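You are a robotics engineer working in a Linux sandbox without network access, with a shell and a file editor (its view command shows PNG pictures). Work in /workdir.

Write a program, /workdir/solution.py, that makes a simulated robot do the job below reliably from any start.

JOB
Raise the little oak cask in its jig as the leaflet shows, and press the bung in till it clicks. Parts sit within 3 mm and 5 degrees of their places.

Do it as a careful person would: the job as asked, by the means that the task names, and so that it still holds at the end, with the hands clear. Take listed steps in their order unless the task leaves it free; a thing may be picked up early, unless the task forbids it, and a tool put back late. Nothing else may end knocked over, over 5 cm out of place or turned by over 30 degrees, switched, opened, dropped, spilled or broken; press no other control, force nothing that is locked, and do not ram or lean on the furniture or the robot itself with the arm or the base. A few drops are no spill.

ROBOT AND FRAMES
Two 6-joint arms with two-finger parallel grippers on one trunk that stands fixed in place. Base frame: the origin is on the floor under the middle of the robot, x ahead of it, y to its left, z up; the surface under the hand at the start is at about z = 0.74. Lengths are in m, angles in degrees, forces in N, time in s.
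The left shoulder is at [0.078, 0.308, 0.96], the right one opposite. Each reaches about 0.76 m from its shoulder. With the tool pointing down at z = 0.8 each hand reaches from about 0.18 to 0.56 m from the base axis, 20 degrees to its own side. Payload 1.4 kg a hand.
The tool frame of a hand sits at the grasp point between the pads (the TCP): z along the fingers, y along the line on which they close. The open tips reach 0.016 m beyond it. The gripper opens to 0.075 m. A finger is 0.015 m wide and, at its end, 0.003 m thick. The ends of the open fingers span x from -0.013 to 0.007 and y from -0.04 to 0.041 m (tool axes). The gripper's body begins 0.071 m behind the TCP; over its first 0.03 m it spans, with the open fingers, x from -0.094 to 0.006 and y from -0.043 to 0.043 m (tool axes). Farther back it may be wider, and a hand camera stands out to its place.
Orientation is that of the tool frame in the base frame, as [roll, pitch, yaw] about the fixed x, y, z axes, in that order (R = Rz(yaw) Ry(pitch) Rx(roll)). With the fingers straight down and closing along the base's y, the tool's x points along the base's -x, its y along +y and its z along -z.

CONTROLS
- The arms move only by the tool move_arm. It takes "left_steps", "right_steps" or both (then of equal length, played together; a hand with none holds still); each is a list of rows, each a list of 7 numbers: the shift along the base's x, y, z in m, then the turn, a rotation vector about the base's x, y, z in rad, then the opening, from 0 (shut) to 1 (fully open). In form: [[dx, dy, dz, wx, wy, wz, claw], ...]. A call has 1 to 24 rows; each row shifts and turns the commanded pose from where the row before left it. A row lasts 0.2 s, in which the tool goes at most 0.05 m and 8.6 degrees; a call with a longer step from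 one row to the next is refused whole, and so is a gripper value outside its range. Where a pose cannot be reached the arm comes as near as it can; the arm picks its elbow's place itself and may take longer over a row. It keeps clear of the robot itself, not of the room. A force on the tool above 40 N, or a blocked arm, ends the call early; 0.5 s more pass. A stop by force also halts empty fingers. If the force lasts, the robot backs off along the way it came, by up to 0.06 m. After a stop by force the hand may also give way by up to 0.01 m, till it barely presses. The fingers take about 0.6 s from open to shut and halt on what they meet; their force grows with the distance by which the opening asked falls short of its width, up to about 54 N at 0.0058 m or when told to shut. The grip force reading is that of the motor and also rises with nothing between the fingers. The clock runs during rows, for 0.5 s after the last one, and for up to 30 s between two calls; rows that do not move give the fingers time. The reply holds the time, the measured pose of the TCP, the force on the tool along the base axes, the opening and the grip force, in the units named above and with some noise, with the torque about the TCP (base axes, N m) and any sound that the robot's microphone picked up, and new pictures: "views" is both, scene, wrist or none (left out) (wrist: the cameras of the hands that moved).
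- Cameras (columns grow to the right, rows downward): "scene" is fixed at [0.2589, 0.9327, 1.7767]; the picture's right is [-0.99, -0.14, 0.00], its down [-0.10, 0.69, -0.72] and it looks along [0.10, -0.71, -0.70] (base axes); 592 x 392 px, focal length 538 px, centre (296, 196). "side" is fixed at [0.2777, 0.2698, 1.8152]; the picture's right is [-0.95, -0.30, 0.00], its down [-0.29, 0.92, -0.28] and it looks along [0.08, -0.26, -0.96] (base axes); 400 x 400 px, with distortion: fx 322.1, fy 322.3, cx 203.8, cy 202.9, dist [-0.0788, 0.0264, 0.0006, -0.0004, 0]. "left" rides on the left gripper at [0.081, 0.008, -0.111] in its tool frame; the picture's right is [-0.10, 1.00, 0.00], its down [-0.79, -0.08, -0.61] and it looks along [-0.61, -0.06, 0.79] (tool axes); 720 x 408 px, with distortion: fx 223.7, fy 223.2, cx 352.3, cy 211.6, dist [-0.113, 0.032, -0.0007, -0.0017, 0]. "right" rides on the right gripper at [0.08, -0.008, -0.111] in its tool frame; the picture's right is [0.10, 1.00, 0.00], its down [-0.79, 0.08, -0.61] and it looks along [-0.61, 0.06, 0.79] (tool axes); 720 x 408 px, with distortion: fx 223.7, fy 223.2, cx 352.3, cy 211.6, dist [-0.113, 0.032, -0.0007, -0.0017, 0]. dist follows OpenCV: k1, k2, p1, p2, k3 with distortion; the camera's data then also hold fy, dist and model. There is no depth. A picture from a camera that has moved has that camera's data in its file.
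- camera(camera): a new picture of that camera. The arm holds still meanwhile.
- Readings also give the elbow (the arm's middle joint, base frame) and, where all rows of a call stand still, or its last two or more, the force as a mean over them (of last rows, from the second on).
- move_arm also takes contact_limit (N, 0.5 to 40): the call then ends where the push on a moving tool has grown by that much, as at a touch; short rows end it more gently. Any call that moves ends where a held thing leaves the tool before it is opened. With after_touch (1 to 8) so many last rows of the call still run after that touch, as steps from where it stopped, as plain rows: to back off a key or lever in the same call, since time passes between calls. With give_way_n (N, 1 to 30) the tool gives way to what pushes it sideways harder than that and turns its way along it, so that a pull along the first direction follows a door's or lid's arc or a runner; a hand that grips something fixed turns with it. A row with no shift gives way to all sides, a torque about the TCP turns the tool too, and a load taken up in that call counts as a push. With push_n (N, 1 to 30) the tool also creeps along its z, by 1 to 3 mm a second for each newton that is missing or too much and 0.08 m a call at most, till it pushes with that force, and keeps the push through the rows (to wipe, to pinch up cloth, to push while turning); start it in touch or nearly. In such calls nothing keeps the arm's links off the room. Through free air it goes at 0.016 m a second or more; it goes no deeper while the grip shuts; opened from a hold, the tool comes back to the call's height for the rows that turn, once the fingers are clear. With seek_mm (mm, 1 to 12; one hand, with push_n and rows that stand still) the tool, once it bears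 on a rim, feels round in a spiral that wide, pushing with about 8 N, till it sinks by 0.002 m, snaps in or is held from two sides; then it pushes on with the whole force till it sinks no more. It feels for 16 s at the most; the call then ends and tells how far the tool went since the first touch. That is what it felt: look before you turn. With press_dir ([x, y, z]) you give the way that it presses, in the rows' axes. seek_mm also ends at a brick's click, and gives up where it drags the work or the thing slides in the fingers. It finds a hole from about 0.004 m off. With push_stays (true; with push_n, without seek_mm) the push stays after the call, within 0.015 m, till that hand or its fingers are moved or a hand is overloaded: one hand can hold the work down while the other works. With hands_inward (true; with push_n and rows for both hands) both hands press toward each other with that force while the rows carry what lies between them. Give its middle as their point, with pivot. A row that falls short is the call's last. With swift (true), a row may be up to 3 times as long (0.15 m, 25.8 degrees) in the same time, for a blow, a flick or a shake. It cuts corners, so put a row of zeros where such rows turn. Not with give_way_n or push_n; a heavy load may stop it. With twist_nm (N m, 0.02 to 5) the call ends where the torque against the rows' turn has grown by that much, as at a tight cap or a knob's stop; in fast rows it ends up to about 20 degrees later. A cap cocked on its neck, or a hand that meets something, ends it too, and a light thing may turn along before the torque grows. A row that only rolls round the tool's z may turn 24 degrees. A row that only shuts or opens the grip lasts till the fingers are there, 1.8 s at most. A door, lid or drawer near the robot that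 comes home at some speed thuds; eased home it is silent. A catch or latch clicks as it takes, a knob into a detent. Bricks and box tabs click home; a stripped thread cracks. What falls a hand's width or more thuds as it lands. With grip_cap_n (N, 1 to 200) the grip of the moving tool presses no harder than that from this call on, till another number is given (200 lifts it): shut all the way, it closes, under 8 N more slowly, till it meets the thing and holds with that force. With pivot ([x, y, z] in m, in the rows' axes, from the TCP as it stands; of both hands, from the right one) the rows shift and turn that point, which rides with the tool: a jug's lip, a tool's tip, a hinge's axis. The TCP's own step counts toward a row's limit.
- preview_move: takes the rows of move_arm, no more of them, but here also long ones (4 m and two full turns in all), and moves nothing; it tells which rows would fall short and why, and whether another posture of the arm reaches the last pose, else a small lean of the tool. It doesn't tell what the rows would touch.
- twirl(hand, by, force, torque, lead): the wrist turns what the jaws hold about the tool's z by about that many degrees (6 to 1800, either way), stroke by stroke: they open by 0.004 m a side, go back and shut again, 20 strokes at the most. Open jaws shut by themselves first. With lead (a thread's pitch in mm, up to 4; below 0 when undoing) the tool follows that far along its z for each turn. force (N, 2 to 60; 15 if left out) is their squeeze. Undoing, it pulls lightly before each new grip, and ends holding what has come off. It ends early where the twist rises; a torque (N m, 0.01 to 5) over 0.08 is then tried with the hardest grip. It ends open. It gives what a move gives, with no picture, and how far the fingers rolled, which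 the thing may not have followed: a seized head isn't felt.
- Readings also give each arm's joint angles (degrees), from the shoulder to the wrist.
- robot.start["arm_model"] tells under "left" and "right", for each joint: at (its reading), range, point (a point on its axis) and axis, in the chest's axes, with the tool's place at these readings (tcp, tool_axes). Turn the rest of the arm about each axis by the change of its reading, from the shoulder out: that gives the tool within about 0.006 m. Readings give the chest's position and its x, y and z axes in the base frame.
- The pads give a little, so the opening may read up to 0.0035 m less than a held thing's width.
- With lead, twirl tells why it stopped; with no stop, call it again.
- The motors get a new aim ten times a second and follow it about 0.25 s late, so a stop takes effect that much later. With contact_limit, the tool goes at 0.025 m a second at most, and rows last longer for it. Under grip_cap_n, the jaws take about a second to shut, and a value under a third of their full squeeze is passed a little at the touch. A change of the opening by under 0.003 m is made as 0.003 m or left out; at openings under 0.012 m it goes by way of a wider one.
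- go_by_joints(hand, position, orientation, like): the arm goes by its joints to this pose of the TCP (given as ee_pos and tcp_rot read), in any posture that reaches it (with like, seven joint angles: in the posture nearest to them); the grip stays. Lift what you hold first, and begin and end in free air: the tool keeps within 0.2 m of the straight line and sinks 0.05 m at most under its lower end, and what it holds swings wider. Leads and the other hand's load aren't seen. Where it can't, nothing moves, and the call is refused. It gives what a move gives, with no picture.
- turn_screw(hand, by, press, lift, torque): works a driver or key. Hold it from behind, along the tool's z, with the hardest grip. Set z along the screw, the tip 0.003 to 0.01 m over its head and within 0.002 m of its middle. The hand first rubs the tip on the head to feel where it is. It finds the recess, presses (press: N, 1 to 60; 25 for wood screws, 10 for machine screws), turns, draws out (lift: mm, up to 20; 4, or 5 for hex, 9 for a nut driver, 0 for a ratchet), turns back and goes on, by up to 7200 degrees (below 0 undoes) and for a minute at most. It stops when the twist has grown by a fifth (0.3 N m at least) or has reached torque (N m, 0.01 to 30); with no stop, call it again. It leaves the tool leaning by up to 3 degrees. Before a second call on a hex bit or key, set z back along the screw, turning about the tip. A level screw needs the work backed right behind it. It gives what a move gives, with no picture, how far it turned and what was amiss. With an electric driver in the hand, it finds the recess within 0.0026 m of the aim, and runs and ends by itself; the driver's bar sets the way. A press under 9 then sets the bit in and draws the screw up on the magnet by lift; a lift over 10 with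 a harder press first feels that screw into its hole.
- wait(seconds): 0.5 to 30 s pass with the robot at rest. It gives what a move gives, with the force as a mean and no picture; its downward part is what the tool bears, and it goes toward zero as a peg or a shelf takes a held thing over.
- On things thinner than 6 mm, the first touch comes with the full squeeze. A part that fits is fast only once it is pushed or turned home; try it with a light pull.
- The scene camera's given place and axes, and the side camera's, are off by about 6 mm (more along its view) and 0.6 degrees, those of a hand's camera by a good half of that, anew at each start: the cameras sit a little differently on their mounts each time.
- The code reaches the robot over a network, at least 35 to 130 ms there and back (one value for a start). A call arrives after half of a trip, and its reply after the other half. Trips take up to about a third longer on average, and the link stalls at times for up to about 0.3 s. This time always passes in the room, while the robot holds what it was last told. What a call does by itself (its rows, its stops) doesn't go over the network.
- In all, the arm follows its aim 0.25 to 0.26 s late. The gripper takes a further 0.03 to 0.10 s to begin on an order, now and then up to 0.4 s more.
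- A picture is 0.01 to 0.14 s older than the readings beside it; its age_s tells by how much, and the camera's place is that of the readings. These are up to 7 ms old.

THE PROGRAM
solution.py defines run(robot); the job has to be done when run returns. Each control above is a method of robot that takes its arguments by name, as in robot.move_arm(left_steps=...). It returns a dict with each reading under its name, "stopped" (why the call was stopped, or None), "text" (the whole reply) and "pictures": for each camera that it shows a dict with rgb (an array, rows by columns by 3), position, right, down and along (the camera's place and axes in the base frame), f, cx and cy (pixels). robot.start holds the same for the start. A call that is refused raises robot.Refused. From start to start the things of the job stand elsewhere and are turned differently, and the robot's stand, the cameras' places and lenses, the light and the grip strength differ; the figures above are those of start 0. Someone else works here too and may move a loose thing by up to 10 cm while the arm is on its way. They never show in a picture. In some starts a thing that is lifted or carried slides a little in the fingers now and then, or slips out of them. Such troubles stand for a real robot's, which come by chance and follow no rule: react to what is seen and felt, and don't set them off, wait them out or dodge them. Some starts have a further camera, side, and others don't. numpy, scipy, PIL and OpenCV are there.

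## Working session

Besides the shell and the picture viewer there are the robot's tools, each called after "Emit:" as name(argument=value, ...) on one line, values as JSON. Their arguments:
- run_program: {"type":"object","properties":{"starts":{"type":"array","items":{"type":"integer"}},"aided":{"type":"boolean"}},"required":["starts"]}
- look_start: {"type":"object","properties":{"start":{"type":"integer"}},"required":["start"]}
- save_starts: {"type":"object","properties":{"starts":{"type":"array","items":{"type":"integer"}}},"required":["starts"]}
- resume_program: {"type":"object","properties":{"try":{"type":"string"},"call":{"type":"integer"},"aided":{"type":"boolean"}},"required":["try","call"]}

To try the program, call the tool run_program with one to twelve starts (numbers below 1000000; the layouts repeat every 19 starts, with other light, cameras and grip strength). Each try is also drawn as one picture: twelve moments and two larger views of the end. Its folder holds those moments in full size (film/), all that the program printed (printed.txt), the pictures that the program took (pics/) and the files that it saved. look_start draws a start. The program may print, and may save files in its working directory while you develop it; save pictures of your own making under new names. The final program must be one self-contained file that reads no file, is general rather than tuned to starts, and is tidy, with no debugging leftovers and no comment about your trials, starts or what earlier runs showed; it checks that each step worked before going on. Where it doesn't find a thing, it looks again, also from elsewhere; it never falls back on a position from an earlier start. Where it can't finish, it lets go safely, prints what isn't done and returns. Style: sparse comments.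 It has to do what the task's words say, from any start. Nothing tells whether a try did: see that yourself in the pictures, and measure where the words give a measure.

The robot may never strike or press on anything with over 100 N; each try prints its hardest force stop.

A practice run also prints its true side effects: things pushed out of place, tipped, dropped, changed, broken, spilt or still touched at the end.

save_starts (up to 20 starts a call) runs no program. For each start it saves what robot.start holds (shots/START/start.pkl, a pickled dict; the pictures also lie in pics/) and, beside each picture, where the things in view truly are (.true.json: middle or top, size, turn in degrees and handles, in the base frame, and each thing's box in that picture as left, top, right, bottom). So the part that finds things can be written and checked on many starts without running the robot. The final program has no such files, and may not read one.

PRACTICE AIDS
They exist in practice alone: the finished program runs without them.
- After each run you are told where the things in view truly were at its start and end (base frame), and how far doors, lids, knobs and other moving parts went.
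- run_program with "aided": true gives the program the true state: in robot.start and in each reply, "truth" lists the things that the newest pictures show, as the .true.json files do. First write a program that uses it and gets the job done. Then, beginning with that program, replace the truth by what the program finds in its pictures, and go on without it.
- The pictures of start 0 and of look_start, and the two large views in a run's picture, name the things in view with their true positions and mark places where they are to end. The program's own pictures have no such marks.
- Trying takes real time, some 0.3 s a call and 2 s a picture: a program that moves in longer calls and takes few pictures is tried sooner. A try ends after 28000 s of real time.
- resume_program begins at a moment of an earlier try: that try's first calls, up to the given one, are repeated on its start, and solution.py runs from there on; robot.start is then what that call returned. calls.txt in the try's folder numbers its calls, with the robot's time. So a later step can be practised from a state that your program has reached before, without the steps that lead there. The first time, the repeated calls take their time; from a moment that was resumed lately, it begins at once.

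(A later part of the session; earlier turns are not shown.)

Emit:
run_program(starts=[35,100,101,102,1,2,7,9,12,14,17,18], aided=true)

```text
start 35: the program ran to its end; ended at 1723 s after 992 calls; force stops 0; side effects: none; picture: runs/038_start35/film.png
truly, at the start (base frame, m): small hoop middle [0.407, 0.151, 0.748], turned -81.0 degrees; large hoop middle [0.415, -0.249, 0.747], turned -87.0 degrees; large hoop middle [0.401, 0.306, 0.747], turned -82.0 degrees; small hoop middle [0.386, -0.4, 0.748], turned -110.0 degrees; cask bottom middle [0.419, 0.018, 0.757], turned -95.0 degrees; oak stave middle [0.508, 0.092, 0.818], turned -90.0 degrees; oak stave middle [0.508, 0.148, 0.818], turned -90.0 degrees; oak stave middle [0.508, 0.204, 0.818], turned -90.0 degrees; oak stave middle [0.508, 0.26, 0.818], turned -90.0 degrees; oak stave middle [0.508, 0.316, 0.818], turned -90.0 degrees; oak stave middle [0.508, -0.192, 0.818], turned -90.0 degrees; oak stave middle [0.508, -0.248, 0.818], turned -90.0 degrees; oak stave middle [0.508, -0.304, 0.818], turned -90.0 degrees; oak stave middle [0.508, -0.36, 0.818], turned -90.0 degrees; cask head middle [0.414, -0.105, 0.754], turned -78.0 degrees; bung middle [0.502, -0.473, 0.754], turned -112.0 degrees
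truly, at the end (base frame, m): small hoop middle [0.541, -0.05, 0.764], turned -80.0 degrees; large hoop middle [0.541, -0.05, 0.853], turned -90.0 degrees; large hoop middle [0.542, -0.05, 0.799], turned -144.0 degrees; small hoop middle [0.541, -0.05, 0.888], turned -50.0 degrees; cask bottom middle [0.541, -0.05, 0.769], turned -91.0 degrees; oak stave middle [0.502, -0.083, 0.826], turned -50.0 degrees; oak stave middle [0.533, -0.1, 0.826], turned -10.0 degrees; oak stave middle [0.491, -0.048, 0.826], turned -92.0 degrees; oak stave middle [0.567, -0.006, 0.826], turned 149.0 degrees; oak stave middle [0.589, -0.033, 0.826], turned 110.0 degrees; oak stave middle [0.503, -0.016, 0.826], turned -132.0 degrees; oak stave middle [0.534, 0.001, 0.826], turned -171.0 degrees; oak stave middle [0.567, -0.093, 0.826], turned 30.0 degrees; oak stave middle [0.589, -0.067, 0.826], turned 70.0 degrees; cask head middle [0.542, -0.049, 0.903], turned -82.0 degrees; bung middle [0.542, -0.049, 0.917], turned -58.0 degrees
Setback with the waist hoop: it has been moved.
Setback with the waist hoop: injected drop.
Setback with the waist hoop: it does not sit as it should.
Setback with the chest hoop: stopped in row 7 (right hand): the held thing left the tool; the commanded pose is now the measured one.
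Setback with the top hoop: injected drop.
Setback with the top hoop: it does not sit as it should.
Setback with the head: injected drop.
Setback with the head: it does not sit as it should.

start 100: the program ran to its end; ended at 1308 s after 796 calls; force stops 0; side effects: none; picture: runs/038_start100/film.png
truly, at the start (base frame, m): small hoop middle [0.415, 0.14, 0.748], turned -97.0 degrees; large hoop middle [0.408, -0.242, 0.747], turned -90.0 degrees; large hoop middle [0.381, 0.295, 0.747], turned -98.0 degrees; small hoop middle [0.376, -0.389, 0.748], turned -92.0 degrees; cask bottom middle [0.393, 0.021, 0.757], turned -87.0 degrees; oak stave middle [0.508, 0.092, 0.818], turned -90.0 degrees; oak stave middle [0.508, 0.148, 0.818], turned -90.0 degrees; oak stave middle [0.508, 0.204, 0.818], turned -90.0 degrees; oak stave middle [0.508, 0.26, 0.818], turned -90.0 degrees; oak stave middle [0.508, 0.316, 0.818], turned -90.0 degrees; oak stave middle [0.508, -0.192, 0.818], turned -90.0 degrees; oak stave middle [0.508, -0.248, 0.818], turned -90.0 degrees; oak stave middle [0.508, -0.304, 0.818], turned -90.0 degrees; oak stave middle [0.508, -0.36, 0.818], turned -90.0 degrees; cask head middle [0.369, -0.108, 0.754], turned -90.0 degrees; bung middle [0.481, -0.413, 0.754], turned -107.0 degrees
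truly, at the end (base frame, m): small hoop middle [0.541, -0.05, 0.764], turned -141.0 degrees; large hoop middle [0.408, -0.242, 0.747], turned -90.0 degrees; large hoop middle [0.541, -0.05, 0.799], turned -151.0 degrees; small hoop middle [0.376, -0.389, 0.748], turned -92.0 degrees; cask bottom middle [0.541, -0.05, 0.769], turned -96.0 degrees; oak stave middle [0.567, -0.006, 0.826], turned 149.0 degrees; oak stave middle [0.489, -0.051, 0.826], turned -88.0 degrees; oak stave middle [0.534, -0.101, 0.826], turned -8.0 degrees; oak stave middle [0.504, -0.084, 0.826], turned -48.0 degrees; oak stave middle [0.589, -0.032, 0.826], turned 110.0 degrees; oak stave middle [0.533, 0.001, 0.826], turned -171.0 degrees; oak stave middle [0.503, -0.017, 0.826], turned -130.0 degrees; oak stave middle [0.568, -0.094, 0.826], turned 32.0 degrees; oak stave middle [0.589, -0.067, 0.826], turned 71.0 degrees; cask head middle [0.369, -0.108, 0.754], turned -90.0 degrees; bung middle [0.481, -0.413, 0.754], turned -107.0 degrees
Setback with the stave at 340 degrees: a pose was out of reach.
Setback with the chest hoop: it is jammed, or barely in the fingers.
Setback with the chest hoop: it is jammed, or barely in the fingers.
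Setback with the chest hoop: it is jammed, or barely in the fingers.
Setback with the chest hoop: it is jammed, or barely in the fingers.
Setback with the chest hoop: it is jammed, or barely in the fingers.
Setback with the chest hoop: it is jammed, or barely in the fingers.
Setback with the chest hoop: it is jammed, or barely in the fingers.
Setback with the chest hoop: it is jammed, or barely in the fingers.
Setback with the chest hoop: it is jammed, or barely in the fingers.
Setback with the chest hoop: it is jammed, or barely in the fingers.
Setback with the chest hoop: it is jammed, or barely in the fingers.
Setback with the chest hoop: it is jammed, or barely in the fingers.
Setback with the chest hoop: it is jammed, or barely in the fingers.
Setback with the chest hoop: it is jammed, or barely in the fingers.
13 Failed('too many setbacks')

start 101: the program ran to its end; ended at 1698 s after 1039 calls; force stops 0; side effects: none; picture: runs/038_start101/film.png
truly, at the start (base frame, m): small hoop middle [0.418, 0.153, 0.748], turned -95.0 degrees; large hoop middle [0.416, -0.256, 0.747], turned -92.0 degrees; large hoop middle [0.418, 0.288, 0.747], turned -90.0 degrees; small hoop middle [0.396, -0.433, 0.748], turned -111.0 degrees; cask bottom middle [0.399, 0.025, 0.757], turned -95.0 degrees; oak stave middle [0.508, 0.092, 0.818], turned -90.0 degrees; oak stave middle [0.508, 0.148, 0.818], turned -90.0 degrees; oak stave middle [0.508, 0.204, 0.818], turned -90.0 degrees; oak stave middle [0.508, 0.26, 0.818], turned -90.0 degrees; oak stave middle [0.508, 0.316, 0.818], turned -90.0 degrees; oak stave middle [0.508, -0.192, 0.818], turned -90.0 degrees; oak stave middle [0.508, -0.248, 0.818], turned -90.0 degrees; oak stave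 middle [0.508, -0.304, 0.818], turned -90.0 degrees; oak stave middle [0.508, -0.36, 0.818], turned -90.0 degrees; cask head middle [0.38, -0.107, 0.754], turned -85.0 degrees; bung middle [0.507, -0.443, 0.754], turned -112.0 degrees
truly, at the end (base frame, m): small hoop middle [0.541, -0.05, 0.764], turned -95.0 degrees; large hoop middle [0.542, -0.05, 0.853], turned -84.0 degrees; large hoop middle [0.542, -0.05, 0.799], turned -178.0 degrees; small hoop middle [0.543, -0.05, 0.888], turned -109.0 degrees; cask bottom middle [0.542, -0.05, 0.769], turned -88.0 degrees; oak stave middle [0.566, -0.006, 0.826], turned 151.0 degrees; oak stave middle [0.491, -0.051, 0.826], turned -89.0 degrees; oak stave middle [0.534, -0.1, 0.826], turned -9.0 degrees; oak stave middle [0.504, -0.083, 0.826], turned -49.0 degrees; oak stave middle [0.59, -0.032, 0.826], turned 111.0 degrees; oak stave middle [0.532, -0.001, 0.826], turned -170.0 degrees; oak stave middle [0.503, -0.018, 0.826], turned -129.0 degrees; oak stave middle [0.568, -0.093, 0.826], turned 31.0 degrees; oak stave middle [0.589, -0.067, 0.826], turned 71.0 degrees; cask head middle [0.542, -0.049, 0.903], turned -89.0 degrees; bung middle [0.542, -0.049, 0.917], turned -66.0 degrees
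Setback with the waist hoop: injected drop.
Setback with the waist hoop: it does not sit as it should.
Setback with the chest hoop: injected drop.
Setback with the chest hoop: it does not sit as it should.
Setback with the top hoop: injected drop.
Setback with the top hoop: it does not sit as it should.
Setback with the head: injected drop.
Setback with the head: it does not sit as it should.
Setback with the bung: the bung has not clicked.
Setback with the bung: it does not sit as it should.

start 102: the program ran to its end; ended at 1634 s after 975 calls; force stops 0; side effects: none; picture: runs/038_start102/film.png
truly, at the start (base frame, m): small hoop middle [0.416, 0.178, 0.748], turned -89.0 degrees; large hoop middle [0.373, -0.261, 0.747], turned -90.0 degrees; large hoop middle [0.395, 0.323, 0.747], turned -90.0 degrees; small hoop middle [0.385, -0.417, 0.748], turned -70.0 degrees; cask bottom middle [0.437, 0.06, 0.757], turned -94.0 degrees; oak stave middle [0.508, 0.092, 0.818], turned -90.0 degrees; oak stave middle [0.508, 0.148, 0.818], turned -90.0 degrees; oak stave middle [0.508, 0.204, 0.818], turned -90.0 degrees; oak stave middle [0.508, 0.26, 0.818], turned -90.0 degrees; oak stave middle [0.508, 0.316, 0.818], turned -90.0 degrees; oak stave middle [0.508, -0.192, 0.818], turned -90.0 degrees; oak stave middle [0.508, -0.248, 0.818], turned -90.0 degrees; oak stave middle [0.508, -0.304, 0.818], turned -90.0 degrees; oak stave middle [0.508, -0.36, 0.818], turned -90.0 degrees; cask head middle [0.424, -0.12, 0.754], turned -90.0 degrees; bung middle [0.523, -0.454, 0.754], turned -72.0 degrees
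truly, at the end (base frame, m): small hoop middle [0.542, -0.05, 0.764], turned -90.0 degrees; large hoop middle [0.543, -0.049, 0.853], turned -61.0 degrees; large hoop middle [0.542, -0.05, 0.799], turned -150.0 degrees; small hoop middle [0.543, -0.049, 0.888], turned -37.0 degrees; cask bottom middle [0.542, -0.05, 0.769], turned -88.0 degrees; oak stave middle [0.567, -0.005, 0.826], turned 150.0 degrees; oak stave middle [0.492, -0.049, 0.826], turned -89.0 degrees; oak stave middle [0.534, -0.099, 0.826], turned -10.0 degrees; oak stave middle [0.503, -0.082, 0.826], turned -50.0 degrees; oak stave middle [0.59, -0.031, 0.826], turned 112.0 degrees; oak stave middle [0.533, 0.001, 0.826], turned -169.0 degrees; oak stave middle [0.503, -0.017, 0.826], turned -129.0 degrees; oak stave middle [0.569, -0.093, 0.826], turned 32.0 degrees; oak stave middle [0.591, -0.066, 0.826], turned 71.0 degrees; cask head middle [0.544, -0.049, 0.903], turned -90.0 degrees; bung middle [0.544, -0.049, 0.917], turned -26.0 degrees
Setback with the top hoop: injected drop.
Setback with the top hoop: it does not sit as it should.
Setback with the top hoop: a pose was out of reach.
Setback with the bung: the bung has not clicked.
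Setback with the bung: it does not sit as it should.
Setback with the bung: the bung has not clicked.
Setback with the bung: it does not sit as it should.
Setback with the bung: the bung has not clicked.
Setback with the bung: it does not sit as it should.
Setback with the bung: the bung has not clicked.
Setback with the bung: it does not sit as it should.
Setback with the bung: the bung has not clicked.
Setback with the bung: it does not sit as it should.

start 1: the program ran to its end; ended at 1765 s after 1052 calls; force stops 0; side effects: none; picture: runs/038_start1/film.png
truly, at the start (base frame, m): small hoop middle [0.401, 0.142, 0.748], turned -89.0 degrees; large hoop middle [0.409, -0.262, 0.747], turned -91.0 degrees; large hoop middle [0.391, 0.283, 0.747], turned -88.0 degrees; small hoop middle [0.412, -0.411, 0.748], turned -88.0 degrees; cask bottom middle [0.419, 0.017, 0.757], turned -98.0 degrees; oak stave middle [0.508, 0.092, 0.818], turned -90.0 degrees; oak stave middle [0.508, 0.148, 0.818], turned -90.0 degrees; oak stave middle [0.508, 0.204, 0.818], turned -90.0 degrees; oak stave middle [0.508, 0.26, 0.818], turned -90.0 degrees; oak stave middle [0.508, 0.316, 0.818], turned -90.0 degrees; oak stave middle [0.508, -0.192, 0.818], turned -90.0 degrees; oak stave middle [0.508, -0.248, 0.818], turned -90.0 degrees; oak stave middle [0.508, -0.304, 0.818], turned -90.0 degrees; oak stave middle [0.508, -0.36, 0.818], turned -90.0 degrees; cask head middle [0.377, -0.11, 0.754], turned -78.0 degrees; bung middle [0.509, -0.461, 0.754], turned -101.0 degrees
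truly, at the end (base frame, m): small hoop middle [0.542, -0.051, 0.764], turned -78.0 degrees; large hoop middle [0.542, -0.05, 0.853], turned -83.0 degrees; large hoop middle [0.542, -0.05, 0.799], turned -148.0 degrees; small hoop middle [0.542, -0.05, 0.888], turned -39.0 degrees; cask bottom middle [0.541, -0.05, 0.77], turned -90.0 degrees; oak stave middle [0.506, -0.086, 0.826], turned -46.0 degrees; oak stave middle [0.537, -0.101, 0.826], turned -6.0 degrees; oak stave middle [0.491, -0.053, 0.826], turned -87.0 degrees; oak stave middle [0.566, -0.005, 0.826], turned 153.0 degrees; oak stave middle [0.589, -0.03, 0.826], turned 113.0 degrees; oak stave middle [0.531, -0.001, 0.826], turned -167.0 degrees; oak stave middle [0.501, -0.019, 0.826], turned -128.0 degrees; oak stave middle [0.57, -0.092, 0.826], turned 34.0 degrees; oak stave middle [0.591, -0.065, 0.826], turned 74.0 degrees; cask head middle [0.543, -0.049, 0.903], turned -72.0 degrees; bung middle [0.543, -0.049, 0.917], turned -50.0 degrees
Setback with the waist hoop: stopped in row 8 (left hand): the held thing left the tool; the commanded pose is now the measured one.
Setback with the stave at 300 degrees: stopped in row 8 (right hand): the held thing left the tool; the commanded pose is now the measured one.
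Setback with the stave at 180 degrees: stopped in row 6 (left hand): the held thing left the tool; the commanded pose is now the measured one.
Setback with the stave at 180 degrees: it is jammed, or barely in the fingers.
Setback with the stave at 180 degrees: it is jammed, or barely in the fingers.
Setback with the stave at 180 degrees: it is jammed, or barely in the fingers.
Setback with the stave at 180 degrees: it is jammed, or barely in the fingers.
Setback with the chest hoop: injected drop.
Setback with the chest hoop: it does not sit as it should.
Setback with the head: injected drop.
Setback with the head: it does not sit as it should.

start 2: the program ran to its end; ended at 243 s after 95 calls; force stops 0; side effects: none; picture: runs/038_start2/film.png
truly, at the start (base frame, m): small hoop middle [0.39, 0.142, 0.748], turned -85.0 degrees; large hoop middle [0.413, -0.252, 0.747], turned -96.0 degrees; large hoop middle [0.384, 0.313, 0.747], turned -79.0 degrees; small hoop middle [0.378, -0.415, 0.748], turned -97.0 degrees; cask bottom middle [0.378, 0.025, 0.757], turned -89.0 degrees; oak stave middle [0.508, 0.092, 0.818], turned -90.0 degrees; oak stave middle [0.508, 0.148, 0.818], turned -90.0 degrees; oak stave middle [0.508, 0.204, 0.818], turned -90.0 degrees; oak stave middle [0.508, 0.26, 0.818], turned -90.0 degrees; oak stave middle [0.508, 0.316, 0.818], turned -90.0 degrees; oak stave middle [0.508, -0.192, 0.818], turned -90.0 degrees; oak stave middle [0.508, -0.248, 0.818], turned -90.0 degrees; oak stave middle [0.508, -0.304, 0.818], turned -90.0 degrees; oak stave middle [0.508, -0.36, 0.818], turned -90.0 degrees; cask head middle [0.399, -0.112, 0.754], turned -85.0 degrees; bung middle [0.487, -0.412, 0.754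], turned -103.0 degrees
truly, at the end (base frame, m): small hoop middle [0.382, 0.101, 0.765], turned -65.0 degrees; large hoop middle [0.413, -0.252, 0.747], turned -96.0 degrees; large hoop middle [0.384, 0.313, 0.747], turned -79.0 degrees; small hoop middle [0.378, -0.415, 0.748], turned -97.0 degrees; cask bottom middle [0.378, 0.024, 0.757], turned -89.0 degrees; oak stave middle [0.508, 0.092, 0.818], turned -90.0 degrees; oak stave middle [0.508, 0.148, 0.818], turned -90.0 degrees; oak stave middle [0.508, 0.204, 0.818], turned -90.0 degrees; oak stave middle [0.508, 0.26, 0.818], turned -90.0 degrees; oak stave middle [0.508, 0.316, 0.818], turned -90.0 degrees; oak stave middle [0.508, -0.192, 0.818], turned -90.0 degrees; oak stave middle [0.508, -0.248, 0.818], turned -90.0 degrees; oak stave middle [0.508, -0.304, 0.818], turned -90.0 degrees; oak stave middle [0.508, -0.36, 0.818], turned -90.0 degrees; cask head middle [0.399, -0.112, 0.754], turned -85.0 degrees; bung middle [0.487, -0.412, 0.754], turned -103.0 degrees
Setback with the foot hoop: stopped in row 7 (right hand): the held thing left the tool; the commanded pose is now the measured one.
1 Failed('could not find: small hoop')

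start 7: the program ran to its end; ended at 1564 s after 916 calls; force stops 0; side effects: none; picture: runs/038_start7/film.png
truly, at the start (base frame, m): small hoop middle [0.416, 0.178, 0.748], turned -89.0 degrees; large hoop middle [0.373, -0.261, 0.747], turned -90.0 degrees; large hoop middle [0.395, 0.323, 0.747], turned -90.0 degrees; small hoop middle [0.385, -0.417, 0.748], turned -70.0 degrees; cask bottom middle [0.437, 0.06, 0.757], turned -94.0 degrees; oak stave middle [0.508, 0.092, 0.818], turned -90.0 degrees; oak stave middle [0.508, 0.148, 0.818], turned -90.0 degrees; oak stave middle [0.508, 0.204, 0.818], turned -90.0 degrees; oak stave middle [0.508, 0.26, 0.818], turned -90.0 degrees; oak stave middle [0.508, 0.316, 0.818], turned -90.0 degrees; oak stave middle [0.508, -0.192, 0.818], turned -90.0 degrees; oak stave middle [0.508, -0.248, 0.818], turned -90.0 degrees; oak stave middle [0.508, -0.304, 0.818], turned -90.0 degrees; oak stave middle [0.508, -0.36, 0.818], turned -90.0 degrees; cask head middle [0.424, -0.12, 0.754], turned -90.0 degrees; bung middle [0.523, -0.454, 0.754], turned -72.0 degrees
truly, at the end (base frame, m): small hoop middle [0.541, -0.049, 0.764], turned -89.0 degrees; large hoop middle [0.541, -0.049, 0.853], turned -56.0 degrees; large hoop middle [0.541, -0.049, 0.799], turned -119.0 degrees; small hoop middle [0.541, -0.049, 0.888], turned 10.0 degrees; cask bottom middle [0.542, -0.05, 0.769], turned -91.0 degrees; oak stave middle [0.567, -0.005, 0.826], turned 150.0 degrees; oak stave middle [0.491, -0.048, 0.826], turned -91.0 degrees; oak stave middle [0.534, -0.1, 0.826], turned -8.0 degrees; oak stave middle [0.504, -0.083, 0.826], turned -48.0 degrees; oak stave middle [0.589,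 -0.031, 0.826], turned 110.0 degrees; oak stave middle [0.533, 0.001, 0.826], turned -171.0 degrees; oak stave middle [0.503, -0.015, 0.826], turned -131.0 degrees; oak stave middle [0.568, -0.093, 0.826], turned 31.0 degrees; oak stave middle [0.59, -0.066, 0.826], turned 70.0 degrees; cask head middle [0.541, -0.048, 0.903], turned -93.0 degrees; bung middle [0.541, -0.048, 0.917], turned -30.0 degrees
Setback with the waist hoop: injected drop.
Setback with the waist hoop: it does not sit as it should.
Setback with the stave at 100 degrees: stopped in row 8 (right hand): the held thing left the tool; the commanded pose is now the measured one.
Setback with the top hoop: injected drop.
Setback with the top hoop: it does not sit as it should.
Setback with the head: injected drop.

start 9: the program ran to its end; ended at 1494 s after 873 calls; force stops 0; side effects: none; picture: runs/038_start9/film.png
truly, at the start (base frame, m): small hoop middle [0.423, 0.141, 0.748], turned -84.0 degrees; large hoop middle [0.41, -0.257, 0.747], turned -89.0 degrees; large hoop middle [0.403, 0.316, 0.747], turned -108.0 degrees; small hoop middle [0.378, -0.44, 0.748], turned -85.0 degrees; cask bottom middle [0.373, 0.02, 0.757], turned -89.0 degrees; oak stave middle [0.508, 0.092, 0.818], turned -90.0 degrees; oak stave middle [0.508, 0.148, 0.818], turned -90.0 degrees; oak stave middle [0.508, 0.204, 0.818], turned -90.0 degrees; oak stave middle [0.508, 0.26, 0.818], turned -90.0 degrees; oak stave middle [0.508, 0.316, 0.818], turned -90.0 degrees; oak stave middle [0.508, -0.192, 0.818], turned -90.0 degrees; oak stave middle [0.508, -0.248, 0.818], turned -90.0 degrees; oak stave middle [0.508, -0.304, 0.818], turned -90.0 degrees; oak stave middle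 [0.508, -0.36, 0.818], turned -90.0 degrees; cask head middle [0.424, -0.121, 0.754], turned -90.0 degrees; bung middle [0.49, -0.464, 0.754], turned -100.0 degrees
truly, at the end (base frame, m): small hoop middle [0.541, -0.049, 0.764], turned -131.0 degrees; large hoop middle [0.541, -0.049, 0.853], turned -76.0 degrees; large hoop middle [0.541, -0.049, 0.799], turned -170.0 degrees; small hoop middle [0.541, -0.049, 0.888], turned 2.0 degrees; cask bottom middle [0.541, -0.05, 0.769], turned -87.0 degrees; oak stave middle [0.567, -0.005, 0.826], turned 150.0 degrees; oak stave middle [0.49, -0.048, 0.826], turned -90.0 degrees; oak stave middle [0.533, -0.099, 0.826], turned -8.0 degrees; oak stave middle [0.502, -0.082, 0.826], turned -49.0 degrees; oak stave middle [0.589, -0.031, 0.826], turned 110.0 degrees; oak stave middle [0.533, 0.001, 0.826], turned -170.0 degrees; oak stave middle [0.503, -0.016, 0.826], turned -130.0 degrees; oak stave middle [0.568, -0.093, 0.826], turned 31.0 degrees; oak stave middle [0.589, -0.066, 0.826], turned 70.0 degrees; cask head middle [0.542, -0.05, 0.903], turned -89.0 degrees; bung middle [0.541, -0.05, 0.917], turned -51.0 degrees
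Setback with the chest hoop: injected drop.
Setback with the chest hoop: it does not sit as it should.
Setback with the chest hoop: a part had to be moved to where it is easier to take.
Setback with the top hoop: injected drop.
Setback with the top hoop: it does not sit as it should.
Setback with the head: injected drop.

start 12: the program ran to its end; ended at 407 s after 215 calls; force stops 0; side effects: none; picture: runs/038_start12/film.png
truly, at the start (base frame, m): small hoop middle [0.426, 0.154, 0.748], turned -91.0 degrees; large hoop middle [0.395, -0.259, 0.747], turned -88.0 degrees; large hoop middle [0.385, 0.292, 0.747], turned -100.0 degrees; small hoop middle [0.383, -0.414, 0.748], turned -79.0 degrees; cask bottom middle [0.409, 0.015, 0.757], turned -67.0 degrees; oak stave middle [0.508, 0.092, 0.818], turned -90.0 degrees; oak stave middle [0.508, 0.148, 0.818], turned -90.0 degrees; oak stave middle [0.508, 0.204, 0.818], turned -90.0 degrees; oak stave middle [0.508, 0.26, 0.818], turned -90.0 degrees; oak stave middle [0.508, 0.316, 0.818], turned -90.0 degrees; oak stave middle [0.508, -0.192, 0.818], turned -90.0 degrees; oak stave middle [0.508, -0.248, 0.818], turned -90.0 degrees; oak stave middle [0.508, -0.304, 0.818], turned -90.0 degrees; oak stave middle [0.508, -0.36, 0.818], turned -90.0 degrees; cask head middle [0.383, -0.122, 0.754], turned -90.0 degrees; bung middle [0.595, -0.442, 0.754], turned -89.0 degrees
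truly, at the end (base frame, m): small hoop middle [0.542, -0.05, 0.764], turned -132.0 degrees; large hoop middle [0.395, -0.259, 0.747], turned -88.0 degrees; large hoop middle [0.541, -0.049, 0.799], turned -151.0 degrees; small hoop middle [0.383, -0.414, 0.748], turned -79.0 degrees; cask bottom middle [0.538, -0.051, 0.772], turned -83.0 degrees; oak stave middle [0.508, 0.092, 0.818], turned -90.0 degrees; oak stave middle [0.508, 0.148, 0.818], turned -90.0 degrees; oak stave middle [0.508, 0.204, 0.818], turned -90.0 degrees; oak stave middle [0.508, 0.26, 0.818], turned -90.0 degrees; oak stave middle [0.534, -0.059, 0.804], turned 122.0 degrees; oak stave middle [0.508, -0.192, 0.818], turned -90.0 degrees; oak stave middle [0.508, -0.248, 0.818], turned -90.0 degrees; oak stave middle [0.508, -0.304, 0.818], turned -90.0 degrees; oak stave middle [0.508, -0.36, 0.818], turned -90.0 degrees; cask head middle [0.383, -0.122, 0.754], turned -90.0 degrees; bung middle [0.595, -0.442, 0.754], turned -89.0 degrees
Setback with the waist hoop: injected drop.
4 Failed('a stave does not stand in its place')

start 14: the program ran to its end; ended at 1833 s after 1139 calls; force stops 0; side effects: none; picture: runs/038_start14/film.png
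truly, at the start (base frame, m): small hoop middle [0.39, 0.143, 0.748], turned -78.0 degrees; large hoop middle [0.395, -0.261, 0.747], turned -94.0 degrees; large hoop middle [0.387, 0.342, 0.747], turned -92.0 degrees; small hoop middle [0.417, -0.431, 0.748], turned -101.0 degrees; cask bottom middle [0.383, 0.019, 0.757], turned -89.0 degrees; oak stave middle [0.508, 0.092, 0.818], turned -90.0 degrees; oak stave middle [0.508, 0.148, 0.818], turned -90.0 degrees; oak stave middle [0.508, 0.204, 0.818], turned -90.0 degrees; oak stave middle [0.508, 0.26, 0.818], turned -90.0 degrees; oak stave middle [0.508, 0.316, 0.818], turned -90.0 degrees; oak stave middle [0.508, -0.192, 0.818], turned -90.0 degrees; oak stave middle [0.508, -0.248, 0.818], turned -90.0 degrees; oak stave middle [0.508, -0.304, 0.818], turned -90.0 degrees; oak stave middle [0.508, -0.36, 0.818], turned -90.0 degrees; cask head middle [0.386, -0.094, 0.754], turned -91.0 degrees; bung middle [0.516, -0.446, 0.754], turned -115.0 degrees
truly, at the end (base frame, m): small hoop middle [0.542, -0.05, 0.764], turned -68.0 degrees; large hoop middle [0.543, -0.05, 0.853], turned -80.0 degrees; large hoop middle [0.542, -0.05, 0.799], turned -151.0 degrees; small hoop middle [0.543, -0.05, 0.888], turned -78.0 degrees; cask bottom middle [0.542, -0.05, 0.769], turned -90.0 degrees; oak stave middle [0.504, -0.083, 0.826], turned -50.0 degrees; oak stave middle [0.534, -0.1, 0.826], turned -11.0 degrees; oak stave middle [0.492, -0.05, 0.826], turned -90.0 degrees; oak stave middle [0.568, -0.006, 0.826], turned 150.0 degrees; oak stave middle [0.591, -0.032, 0.826], turned 110.0 degrees; oak stave middle [0.504, -0.017, 0.826], turned -130.0 degrees; oak stave middle [0.534, 0.0, 0.826],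 turned -170.0 degrees; oak stave middle [0.568, -0.094, 0.826], turned 30.0 degrees; oak stave middle [0.591, -0.067, 0.826], turned 70.0 degrees; cask head middle [0.545, -0.05, 0.903], turned -87.0 degrees; bung middle [0.545, -0.05, 0.917], turned -71.0 degrees
Setback with the stave at 20 degrees: the stave does not go into the groove.
Setback with the top hoop: injected drop.
Setback with the top hoop: it does not sit as it should.
Setback with the head: injected drop.
Setback with the head: it does not sit as it should.
Setback with the bung: the bung has not clicked.
Setback with the bung: it does not sit as it should.
Setback with the bung: the bung has not clicked.
Setback with the bung: it does not sit as it should.
Setback with the bung: the bung has not clicked.
Setback with the bung: it does not sit as it should.

start 17: the program ran to its end; ended at 1630 s after 961 calls; force stops 0; side effects: none; picture: runs/038_start17/film.png
truly, at the start (base frame, m): small hoop middle [0.415, 0.154, 0.748], turned -79.0 degrees; large hoop middle [0.38, -0.252, 0.747], turned -83.0 degrees; large hoop middle [0.405, 0.315, 0.747], turned -106.0 degrees; small hoop middle [0.404, -0.429, 0.748], turned -98.0 degrees; cask bottom middle [0.373, 0.03, 0.757], turned -89.0 degrees; oak stave middle [0.508, 0.092, 0.818], turned -90.0 degrees; oak stave middle [0.508, 0.148, 0.818], turned -90.0 degrees; oak stave middle [0.508, 0.204, 0.818], turned -90.0 degrees; oak stave middle [0.508, 0.26, 0.818], turned -90.0 degrees; oak stave middle [0.508, 0.316, 0.818], turned -90.0 degrees; oak stave middle [0.508, -0.192, 0.818], turned -90.0 degrees; oak stave middle [0.508, -0.248, 0.818], turned -90.0 degrees; oak stave middle [0.508, -0.304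, 0.818], turned -90.0 degrees; oak stave middle [0.508, -0.36, 0.818], turned -90.0 degrees; cask head middle [0.423, -0.107, 0.754], turned -81.0 degrees; bung middle [0.554, -0.337, 0.754], turned -82.0 degrees
truly, at the end (base frame, m): small hoop middle [0.541, -0.05, 0.764], turned -66.0 degrees; large hoop middle [0.542, -0.05, 0.853], turned -141.0 degrees; large hoop middle [0.542, -0.05, 0.799], turned -142.0 degrees; small hoop middle [0.542, -0.05, 0.888], turned -36.0 degrees; cask bottom middle [0.542, -0.05, 0.769], turned -93.0 degrees; oak stave middle [0.491, -0.048, 0.826], turned -91.0 degrees; oak stave middle [0.534, -0.099, 0.826], turned -9.0 degrees; oak stave middle [0.503, -0.083, 0.826], turned -49.0 degrees; oak stave middle [0.567, -0.006, 0.826], turned 150.0 degrees; oak stave middle [0.589, -0.032, 0.826], turned 110.0 degrees; oak stave middle [0.504, -0.016, 0.826], turned -130.0 degrees; oak stave middle [0.533, 0.0, 0.826], turned -170.0 degrees; oak stave middle [0.568, -0.094, 0.826], turned 31.0 degrees; oak stave middle [0.589, -0.067, 0.826], turned 71.0 degrees; cask head middle [0.542, -0.049, 0.903], turned -82.0 degrees; bung middle [0.542, -0.049, 0.917], turned -50.0 degrees
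Setback with the foot hoop: it has been moved.
Setback with the waist hoop: injected drop.
Setback with the waist hoop: it does not sit as it should.
Setback with the chest hoop: injected drop.
Setback with the chest hoop: it does not sit as it should.
Setback with the head: injected drop.
Setback with the head: it does not sit as it should.

start 18: the program ran to its end; ended at 1693 s after 1027 calls; force stops 0; side effects: none; picture: runs/038_start18/film.png
truly, at the start (base frame, m): small hoop middle [0.399, 0.152, 0.748], turned -85.0 degrees; large hoop middle [0.407, -0.263, 0.747], turned -91.0 degrees; large hoop middle [0.399, 0.323, 0.747], turned -72.0 degrees; small hoop middle [0.406, -0.418, 0.748], turned -65.0 degrees; cask bottom middle [0.431, 0.005, 0.757], turned -78.0 degrees; oak stave middle [0.508, 0.092, 0.818], turned -90.0 degrees; oak stave middle [0.508, 0.148, 0.818], turned -90.0 degrees; oak stave middle [0.508, 0.204, 0.818], turned -90.0 degrees; oak stave middle [0.508, 0.26, 0.818], turned -90.0 degrees; oak stave middle [0.508, 0.316, 0.818], turned -90.0 degrees; oak stave middle [0.508, -0.192, 0.818], turned -90.0 degrees; oak stave middle [0.508, -0.248, 0.818], turned -90.0 degrees; oak stave middle [0.508, -0.304, 0.818], turned -90.0 degrees; oak stave middle [0.508, -0.36, 0.818], turned -90.0 degrees; cask head middle [0.378, -0.119, 0.754], turned -85.0 degrees; bung middle [0.551, -0.473, 0.754], turned -130.0 degrees
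truly, at the end (base frame, m): small hoop middle [0.541, -0.049, 0.764], turned -83.0 degrees; large hoop middle [0.542, -0.049, 0.853], turned -84.0 degrees; large hoop middle [0.541, -0.049, 0.798], turned -135.0 degrees; small hoop middle [0.542, -0.049, 0.888], turned -38.0 degrees; cask bottom middle [0.541, -0.05, 0.769], turned -90.0 degrees; oak stave middle [0.503, -0.083, 0.826], turned -48.0 degrees; oak stave middle [0.534, -0.099, 0.826], turned -9.0 degrees; oak stave middle [0.491, -0.051, 0.826], turned -88.0 degrees; oak stave middle [0.566, -0.006, 0.826], turned 150.0 degrees; oak stave middle [0.589, -0.032, 0.826], turned 110.0 degrees; oak stave middle [0.532, 0.0, 0.826], turned -170.0 degrees; oak stave middle [0.502, -0.018, 0.826], turned -130.0 degrees; oak stave middle [0.567, -0.093, 0.826], turned 30.0 degrees; oak stave middle [0.589, -0.066, 0.826], turned 70.0 degrees; cask head middle [0.542, -0.05, 0.903], turned -84.0 degrees; bung middle [0.542, -0.05, 0.917], turned -79.0 degrees
Setback with the bottom: it has been moved.
Setback with the waist hoop: injected drop.
Setback with the top hoop: injected drop.
Setback with the top hoop: it does not sit as it should.
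Setback with the head: injected drop.
Setback with the head: it does not sit as it should.
```

```bash
cd /workdir; grep -A40 "STEP 13" runs/038_start100/notes.txt | cut -c1-200; echo; grep -h "grip large hoop" runs/03[68]*/notes.txt | cut -c1-100 | tail -40
```

```text
577 STEP 13 ('chest hoop',) 122
577 plan 0.004237 right large hoop [ 404.9 -244.7] lean 25 [ -0.  -0. -90.]
589 grip large hoop [ 0.5 -0.   0.1  0.  -0.1  0. ] 0
591 regained large hoop 0.1152 0.9277 [ 7.   0.5 16.7  1.2  1.9  0.6]
591 held large hoop 0.9277 328 0 [  58.7   -3.5   43.  -113.3  113.4   25.3]
591 jam False [ -0.4  -0.3   0.6  -0.1  -0.1 -90.1]
595 setback it is jammed, or barely in the fingers
595 plan 0.003883 right large hoop [ 405.1 -245.5] lean 25 [0. 0. 0.]
606 grip large hoop [-0.9 -0.   0.2  0.  -0.6  0. ] 0
608 regained large hoop 0.04682 0.9066 [10.5  0.2 17.3  0.3  0.4 -1.1]
608 held large hoop 0.9066 335 0 [  58.7   -3.6   44.  -112.1  114.8   24.6]
608 jam False [-0.  -0.1  0.2 -0.  -0.   1. ]
612 setback it is jammed, or barely in the fingers
612 plan 0.003786 right large hoop [ 404.9 -244.9] lean 25 [0. 0. 0.]
621 grip large hoop [1.1 0.  0.  0.  0.1 0. ] 0
623 regained large hoop 0.1 0.8873 [ 7.3  0.4 17.   0.9  2.   0.9]
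623 held large hoop 0.8873 330 0 [  57.9   -2.9   43.6 -113.7  113.    25.4]
623 jam False [ 0.  -0.1  0.2 -0.1 -0.  -0.3]
627 setback it is jammed, or barely in the fingers
627 plan 0.003783 right large hoop [ 406.1 -245.2] lean 25 [0. 0. 0.]
638 grip large hoop [ 0.4 -0.   0.1  0.   0.1  0. ] 0
640 regained large hoop 0.06627 0.8923 [10.2 -1.  16.5  0.9  0.1 -2.2]
640 held large hoop 0.8923 337 0 [  57.3   -3.1   43.3 -111.7  114.5   25.4]
640 jam False [ 0.1 -0.3  0.2  0.  -0.   1.5]
644 setback it is jammed, or barely in the fingers
644 plan 0.003753 right large hoop [ 405.3 -245.2] lean 25 [0. 0. 0.]
653 grip large hoop [ 1.1  0.  -0.2  0.   0.1  0. ] 0
655 regained large hoop 0.09596 0.8977 [ 7.3  0.1 16.9  1.   2.5  0.6]
655 held large hoop 0.8977 330 0 [  58.    -3.    43.3 -113.5  113.3   25.6]
655 jam False [ 0.1 -0.3  0.3 -0.1 -0.1 -0.2]
659 setback it is jammed, or barely in the fingers
659 plan 0.003702 right large hoop [ 405.7 -244.7] lean 25 [0. 0. 0.]
668 grip large hoop [ 0.3 -0.  -0.  -0.   0.  -0. ] 0
670 regained large hoop 0.1253 0.9324 [ 6.9  0.8 17.   0.6  2.5  0.4]
670 held large hoop 0.9324 324 0 [  58.9   -4.6   42.8 -112.5  114.1   25. ]
670 jam False [ 0.  -0.2  0.3 -0.1 -0.1  0.8]
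674 setback it is jammed, or barely in the fingers
674 plan 0.003684 right large hoop [ 404.5 -244.5] lean 25 [0. 0. 0.]
683 grip large hoop [ 0.2  0.  -0.3 -0.   0.2 -0. ] 0
685 regained large hoop 0.07016 0.9179 [ 7.7  0.3 17.6  1.4  1.3  0.1]
685 held large hoop 0.9179 328 0 [  58.4   -3.4   43.3 -112.8  113.6   25.4]

589 grip large hoop [ 0.5 -0.   0.1  0.  -0.1  0. ] 0
606 grip large hoop [-0.9 -0.   0.2  0.  -0.6  0. ] 0
621 grip large hoop [1.1 0.  0.  0.  0.1 0. ] 0
638 grip large hoop [ 0.4 -0.   0.1  0.   0.1  0. ] 0
653 grip large hoop [ 1.1  0.  -0.2  0.   0.1  0. ] 0
668 grip large hoop [ 0.3 -0.  -0.  -0.   0.  -0. ] 0
683 grip large hoop [ 0.2  0.  -0.3 -0.   0.2 -0. ] 0
698 grip large hoop [0.4 0.  0.2 0.  0.1 0. ] 0
713 grip large hoop [ 0.6 -0.  -0.4 -0.   0.2 -0. ] 0
728 grip large hoop [ 0.   0.  -0.2 -0.  -0.  -0. ] 0
743 grip large hoop [ 0.4 -0.   0.8 -0.   0.1 -0. ] 0
758 grip large hoop [-0.1  0.   0.5 -0.  -0.  -0. ] 0
773 grip large hoop [-0.   0.   0.9 -0.   0.   0. ] 0
788 grip large hoop [1.4 0.  0.  0.  0.2 0. ] 0
103 grip large hoop [0.5 0.  0.6 0.  0.3 0. ] 0.0009
142 grip large hoop [-0.2  0.   0.1 -0.  -0.  -0. ] 0.0005
649 grip large hoop [ 1.6  0.  -0.4  0.   0.4  0. ] 0.0003
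688 grip large hoop [-0.7  0.   0.2 -0.  -0.1 -0. ] 0.0014
100 grip large hoop [ 0.2 -0.  -0.   0.   0.2  0. ] 0.0007
553 grip large hoop [ 1.  -0.  -0.8  0.   0.1  0. ] 0.0007
103 grip large hoop [ 0.   0.  -0.4 -0.   0.2  0. ] 0.0005
104 grip large hoop [0.4 0.  0.5 0.  0.3 0. ] 0.0003
699 grip large hoop [ 1.3 -0.  -0.6  0.   0.3 -0. ] 0.0003
113 grip large hoop [ 1.   0.   0.2 -0.   0.  -0. ] 0.001
149 grip large hoop [-0.8  0.  -0.6 -0.  -0.5 -0. ] 0.0013
625 grip large hoop [0.8 0.  0.2 0.  0.3 0. ] 0.0003
664 grip large hoop [ 1.2  0.  -0.3 -0.   0.2 -0. ] 0.0006
101 grip large hoop [ 1.   0.   0.1 -0.   0.1 -0. ] 0.0008
649 grip large hoop [ 0.8  0.   0.3 -0.   0.2  0. ] 0.0006
111 grip large hoop [ 0.9 -0.  -0.4  0.   0.1 -0. ] 0.0006
194 grip large hoop [ 1.6 -0.  -0.  -0.   0.3 -0. ] 0.0006
676 grip large hoop [ 1.4  0.   0.   0.  -0.  -0. ] 0.0006
693 grip large hoop [ 0.1  0.  -0.1 -0.   0.1 -0. ] 0.0006
105 grip large hoop [ 0.7 -0.   0.8  0.  -0.2 -0. ] 0.0006
141 grip large hoop [ 0.9 -0.   1.3  0.   0.5  0. ] 0.0006
669 grip large hoop [ 0.1  0.  -0.8 -0.   0.1  0. ] 0.0008
93 grip large hoop [-0.1  0.  -0.2  0.  -0.1 -0. ] 0.001
564 grip large hoop [ 0.2  0.  -0.6 -0.   0.3  0. ] 0.0007
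617 grip large hoop [-0.  -0.   0.7  0.  -0.3 -0. ] 0.0003
655 grip large hoop [ 1.  -0.   0.3 -0.   0.3  0. ] 0.0007
```

```bash
cd /workdir; grep -A24 "STEP 1 " runs/038_start2/notes.txt | cut -c1-200; echo; grep -A60 "STEP 2 " runs/038_start12/notes.txt | cut -c1-200
```

```text
14 STEP 1 ('foot hoop',) 14
14 plan 0.01393 right small hoop [385.7 145. ] lean 25 [  0.   0. 150.]
27 grip small hoop [ 1.1 -0.   1.  -0.   0.2  0. ] 0.0014
29 held small hoop 0.9251 338 0.0014 [ 53.4   4.   24.4 114.5 111.1 -24.8]
30 way [0.] [  0.   0. 160.] [  0.   0. 160.] [  0.   0. 160.] [79.8 77.3 73.7]
31 setback stopped in row 7 (right hand): the held thing left the tool; the commanded pose is now the measured one
33 dropped small hoop [430.2  36.5 848.8] [384.2 145.  740.2]
36 candidates []
38 candidates []
40 candidates []
43 candidates []
45 candidates []
47 candidates []
49 candidates []
51 candidates []
53 candidates []
56 candidates []
58 candidates []
60 candidates []
63 candidates []
65 candidates []
67 candidates []
70 candidates []
72 candidates []
74 candidates []

53 STEP 2 ('bottom',) 20
53 plan 0.0101 right bottom [399.9  15. ] lean 25 [0. 0. 0.]
69 grip bottom [ 0.4 -0.   0.8 -0.   0.2  0. ] 0.0632
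71 held bottom 0.9571 226 0.0632 [ -3.7  -0.2  41.4  -0.1 154.9  -0.2]
72 way [0.] [0. 0. 0.] [0. 0. 0.] [0. 0. 0.] [65.2 63.7 61.9]
74 held bottom 0.9494 232 0.0632 [ -3.3  -0.2  41.1   0.1 154.8  -0.2]
78 stair 14 [-0.   0.1  0.6 -0.4 -0.1 -0.4] 0.9522
89 stair 3 [ 0.5  0.4  1.1 -0.5  0.3 -1.1] 0.8132
93 let go bottom 0.9309 220 [-0.9  0.4  0.  -0.  -0.1  1.2]
93 STEP 3 ('waist hoop',) 28
93 plan 0.02069 left large hoop [376.6 293.2] lean 30 [  -0.   -0. -100.]
103 grip large hoop [ 0.   0.  -0.4 -0.   0.2  0. ] 0.0005
105 held large hoop 0.9338 356 0.0005 [  57.9   -4.7   21.  -110.   111.1   30.2]
106 way [0.] [  -0.   -0. -150.] [  -0.   -0. -150.] [  -0.   -0. -150.] [61.8 59.9 57.6]
109 held large hoop 0.9532 354 0.0005 [  57.8   -4.6   21.1 -109.8  111.1   30.4]
118 stair 10 [-0.5 -0.2 -0.2 -1.  -0.1  0.4] 0.9576
127 stair 0 [ 0.7  1.9  0.7 -0.6 -0.3 -0.1] 0.9418
127 inject large hoop 6.17 140.4
128 setback injected drop
130 dropped large hoop [528.2 -46.7 806.9] [374.9 294.  740.3]
133 regained large hoop 0.3129 0.9375 [-2.3  1.9  2.   3.   3.1 -1. ]
133 examined waist hoop 0.9375 354 [-2.3  2.5  2. ] 4.35
135 examined waist hoop 0.9481 343 [-2.3  2.4  1.9] 4.091
135 touch right 0.001625 20
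149 examined waist hoop 0.9492 351 [-1.4  1.1  1.4] 2.953
149 touch right 0.00164 20
163 examined waist hoop 0.9476 348 [-1.   1.1  0.9] 1.993
163 STEP 4 (20,) 40
163 plan 2.814 left stave [501.3 317.7] lean 44 [ 0.  -1.2  0. ]
174 grip stave [ 0.8  0.   0.9 -0.  -0.1  0. ] 0.0084
176 held stave 0.8385 74 0.0084 [ -0.7   3.5 144.3 102.9 100.1 -40.6]
177 way [0.3] [-2.  0.  0.] [-3.2  0.   0. ] [-10.   0.   0.] [43.6 44.  58.5]
180 held stave 0.9503 134 0.0084 [ -0.8   3.4 145.7 101.9 100.2 -39.3]
185 stair 21 [ 0.  -0.5  0.5 -1.1  0.2  0.3] 0.8352
194 regained bottom 0.2533 0.9456 [-1.4 -1.3  2.6 -4.8  5.9  2.7]
194 stair 13 [-0.6  0.8 -0.8  0.5  1.1 -1.2] 0.926
203 stair 6 [ 1.1  0.6  4.9  0.6  1.2 -0.3] 0.8928
203 floor [-0.7  0.4] [-0.1  0.3  0. ] [-1.7 -0.7 -1.6] 0
207 let go stave 0.1054 111 [ 0.6  0.2 -0.  -0.3  0.2 -0.8]
213 examined 20 0.08266 124 [-0.5  0.5 -0. ] 0.2413
213 FAIL Failed('a stave does not stand in its place') [('attempt', 1999), ('plumb', 1774)]
```

```bash
cd /workdir; export OMP_NUM_THREADS=1; python3 see.py 038_start100 586,587,591,604,619,636 tool:10 1400 3; grep -n -B12 -A6 "out of reach" runs/038_start100/notes.txt | cut -c1-200; cat src/g_hand.py
```

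```text
72-195 way [0.1] [-0.4  0.   0. ] [-0.3 -0.   3.7] [ 0.  0. 11.] [46.2 51.  55.8]
73-198 held stave 0.7899 115 0.0084 [ -2.4   2.3 143.1  95.9  94.9 -45.6]
74-208 stair 21 [-0.3 -0.1  1.  -0.2  0.1 -1.6] 0.9071
75-217 stair 13 [-0.6  0.1 -1.2  0.1  0.8 -1.2] 0.8992
76-221 regained bottom 0.3941 0.9685 [-1.7 -0.3  0.8 -4.   2.5 -2.8]
77-221 stair 6 [ 0.4  0.1 -1.1  0.2  0.7 -1.2] 0.953
78-221 floor [-0.6  0.2] [0.  0.8 0. ] [-1.8 -1.7 -2.6] 0.7999
79-225 let go stave 0.9641 112 [ 0.1  0.1 -0.  -0.4 -0.  -0.3]
80-225 STEP 6 (340,) 53
81-225 plan 1.909 right stave [ 506.8 -362.7] lean 38 [ 0.  -1.5  0. ]
82-234 grip stave [ 0.7  0.   0.9 -0.   0.2 -0. ] 0.0078
83-236 held stave 0.7724 73 0.0078 [  -0.1   -3.8  145.4 -101.7  107.3   33.6]
84:236 setback a pose was out of reach
85-237 way [0.] [0.4 0.  0. ] [ 0.3 -0.  -3.7] [  0.   0. -11.] [55.  55.1 51.8]
86-240 held stave 0.95 121 0.0078 [  0.6  -3.6 145.9 -99.3 108.4  34.3]
87-252 stair 21 [-0.3 -0.5  0.5 -0.3 -0.7  0.6] 0.9489
88-256 regained bottom 0.437 0.9414 [-1.   1.3  1.1  4.2  3.2 -0.6]
89-256 stair 13 [ 0.4 -1.2 -0.7 -0.8 -0.5  0.9] 0.9605
90-259 stair 6 [ 0.7  0.3  0.3 -0.4 -0.4 -0.7] 0.9663
SAG = np.array([0, 0.04, 0, 0.22, 0.18, 0])
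LONGEST_TAP = np.array([1, 0.8, 0.9, 1, 1.2, 1.5])
STIFFNESS, LONGEST_LEAD, WRIST_LEAD = np.radians([80, 80, 80, 10, 10, 10]), 10.5, 8.5
SLOP = np.array([0.09, 0.07, 0.07, 0.1, 0.08, 0.1])


class Hand(Arm):
    """An arm whose true place is learnt from its camera: joint offsets, sag, its stand and the camera's seat."""

    def __init__(self, robot, name, est):
        super().__init__(robot, name)
        self.est, self.held, self.fumbles = est, None, 0
        self.mount = inv(self.aim) @ camera_pose(robot.start['pictures'][name])
        self.offset, self.sag, self.slop, self.stand, self.tip, self.seat = (est.add(np.array(sigma)) for sigma in (
            [0.6, 0.9, 0.6, 3, 1.5, 3], [0, 0.04, 0.06, 0.15, 0.12, 0], SLOP,
            spread([13, 4, 5], [0.3, 0.8, 0]), spread(1, 0), spread(2.6, 0.3)))
        cube = apply(self.mount, box((-0.012, 0.012), (-0.012, 0.012), (-0.024, 0)))
        self.body = BODY + [Solid(cube)]

    def read(self, reply):
        before = self.motor
        super().read(reply)
        moved = np.maximum(np.abs(self.motor - before) - 0.1, 0)
        self.est.fade(self.slop, np.exp(-moved / 15 - moved.sum() / 60 - 0.01), SLOP)

    def errors(self):
        """What is to be added to the joint angles, and the poses that go before and after the chain."""
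        x, foot = self.est.x, pose(self.chain.point[0])
        angles = x[self.offset] + x[self.slop] + (SAG + x[self.sag]) * self.torque(self.q)
        return angles, foot @ twist(x[self.stand]) @ inv(foot), twist(x[self.tip])

    def tool(self, q=None):
        angles, before, after = self.errors()
        return before @ self.chain.fk((self.q if q is None else q) + angles) @ after

    T = property(tool)

    def solve(self, T):
        angles, before, after = self.errors()
        return self.chain.ik(inv(before) @ T @ inv(after)) - angles

    def camera(self):
        return self.tool() @ self.mount @ twist(self.est.x[self.seat])

    def motion(self):
        """How the tool moves with each estimated value."""
        J, T = np.zeros((6, len(self.est.x))), self.tool()
        angles, before, _ = self.errors()
        joints = at_origin(before[:3, 3]) @ both(before[:3, :3]) @ self.chain.jacobian(self.q + angles, np.zeros(3))
        J[:, self.offset] = J[:, self.slop] = joints
        J[:, self.sag] = joints * self.torque(self.q)
        J[:, self.stand], J[:, self.tip] = at_origin(self.chain.point[0]), at_origin(T[:3, 3]) @ both(T[:3, :3])
        return J

    def camera_motion(self):
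        J, T = self.motion(), self.camera()
        J[:, self.seat] = at_origin(T[:3, 3]) @ both(T[:3, :3])
        return J

    def through(self, *poses, step=0.008, **options):
        """Goes along straight lines from pose to pose, in rows of about that length."""
        path = []
        for a, b in zip((self.tool(),) + poses, poses):
            v = gap(a, b)
            path += list(self.solve(nudge(a, v * eased(int(max(norm(v[:3]) / step, norm(v[3:]) / 0.04)) + 2)[:, None])))
        if self.chain.margin(np.array(path)).min() < 0.3:
            raise Halted('a pose was out of reach')
        self.follow(path, **options)

    def rise(self, height):
        """Goes straight up, tipping the tool away from the shoulder as far as the arm's reach calls for."""
        side = np.cross(self.T[:3, 3] - self.chain.point[0], (0, 0, 1))
        tools = nudge(raised(self.T, height), np.outer(np.radians(range(0, 25, 2)), np.r_[0, 0, 0, side / norm(side)]))
        q = self.solve(tools)
        self.through(tools[np.argmax((self.chain.margin(q) > 1) & (q[:, 2] > 28))])

    def bear(self, posture, at, force):
        """Presses down at a point: the shoulder drives, and the other joints keep their posture and take their share.

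        What is too much for the wrist is taken off it by pushing a little ahead as well.
        """
        angles, before, _ = self.errors()
        leads = np.degrees(self.chain.jacobian(self.q + angles, apply(inv(before), at))[:3]) / STIFFNESS
        share, ahead = -force * leads[2], (at - self.chain.point[0])[:2] @ leads[:2]
        share -= ahead / ahead[3] * max(share[3] - WRIST_LEAD, 0)
        shoulder = np.eye(6)[1]
        aim = np.where(shoulder, self.motor, posture) + self.lead(self.motor, shoulder * (force > 0)) + share
        self.send([np.clip(aim, self.motor - LONGEST_LEAD, self.motor + LONGEST_LEAD)] * 3)

    def trim(self, goal, weights, at=np.eye(4), tries=7):
        """Taps the joints till the weighted miss of a frame that rides with the tool is below one.

        Returns the number of taps.
        """
        choices = (np.arange(1, 64)[:, None] >> np.arange(6)) & 1
        for taps in range(tries):
            miss = gap(self.T @ at, goal)
            if norm(miss[:3]) > 0.014 or norm(miss[3:]) > np.radians(4):
                self.through(goal @ inv(at))
                return taps + 1
            miss = weights @ miss
            J = weights @ self.chain.jacobian(self.q, (self.chain.fk(self.q) @ at)[:3, 3])
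            A = J * choices[:, None]
            steps = np.linalg.solve(A.transpose(0, 2, 1) @ A + 0.2 * np.eye(6), (miss @ A)[..., None])[..., 0]
            scatter = choices * (SCATTER + 0.15 * np.abs(steps)) * norm(J, axis=0)
            left = norm(miss - steps @ J.T, axis=1)
            cost = np.where(left < 0.75 * norm(miss), left ** 2 + 0.5 * (scatter ** 2).sum(1), np.inf)
            if norm(miss) < 1 or cost.min() == np.inf:
                return taps
            step = steps[cost.argmin()] * choices[cost.argmin()]
            self.tap(step / max(np.abs(step / LONGEST_TAP).max(), 1))
        return tries


def eased(count):
    t = np.linspace(0, 1, count + 1)[1:]
    return 0.5 * t + 0.5 * t * t * (3 - 2 * t)
```

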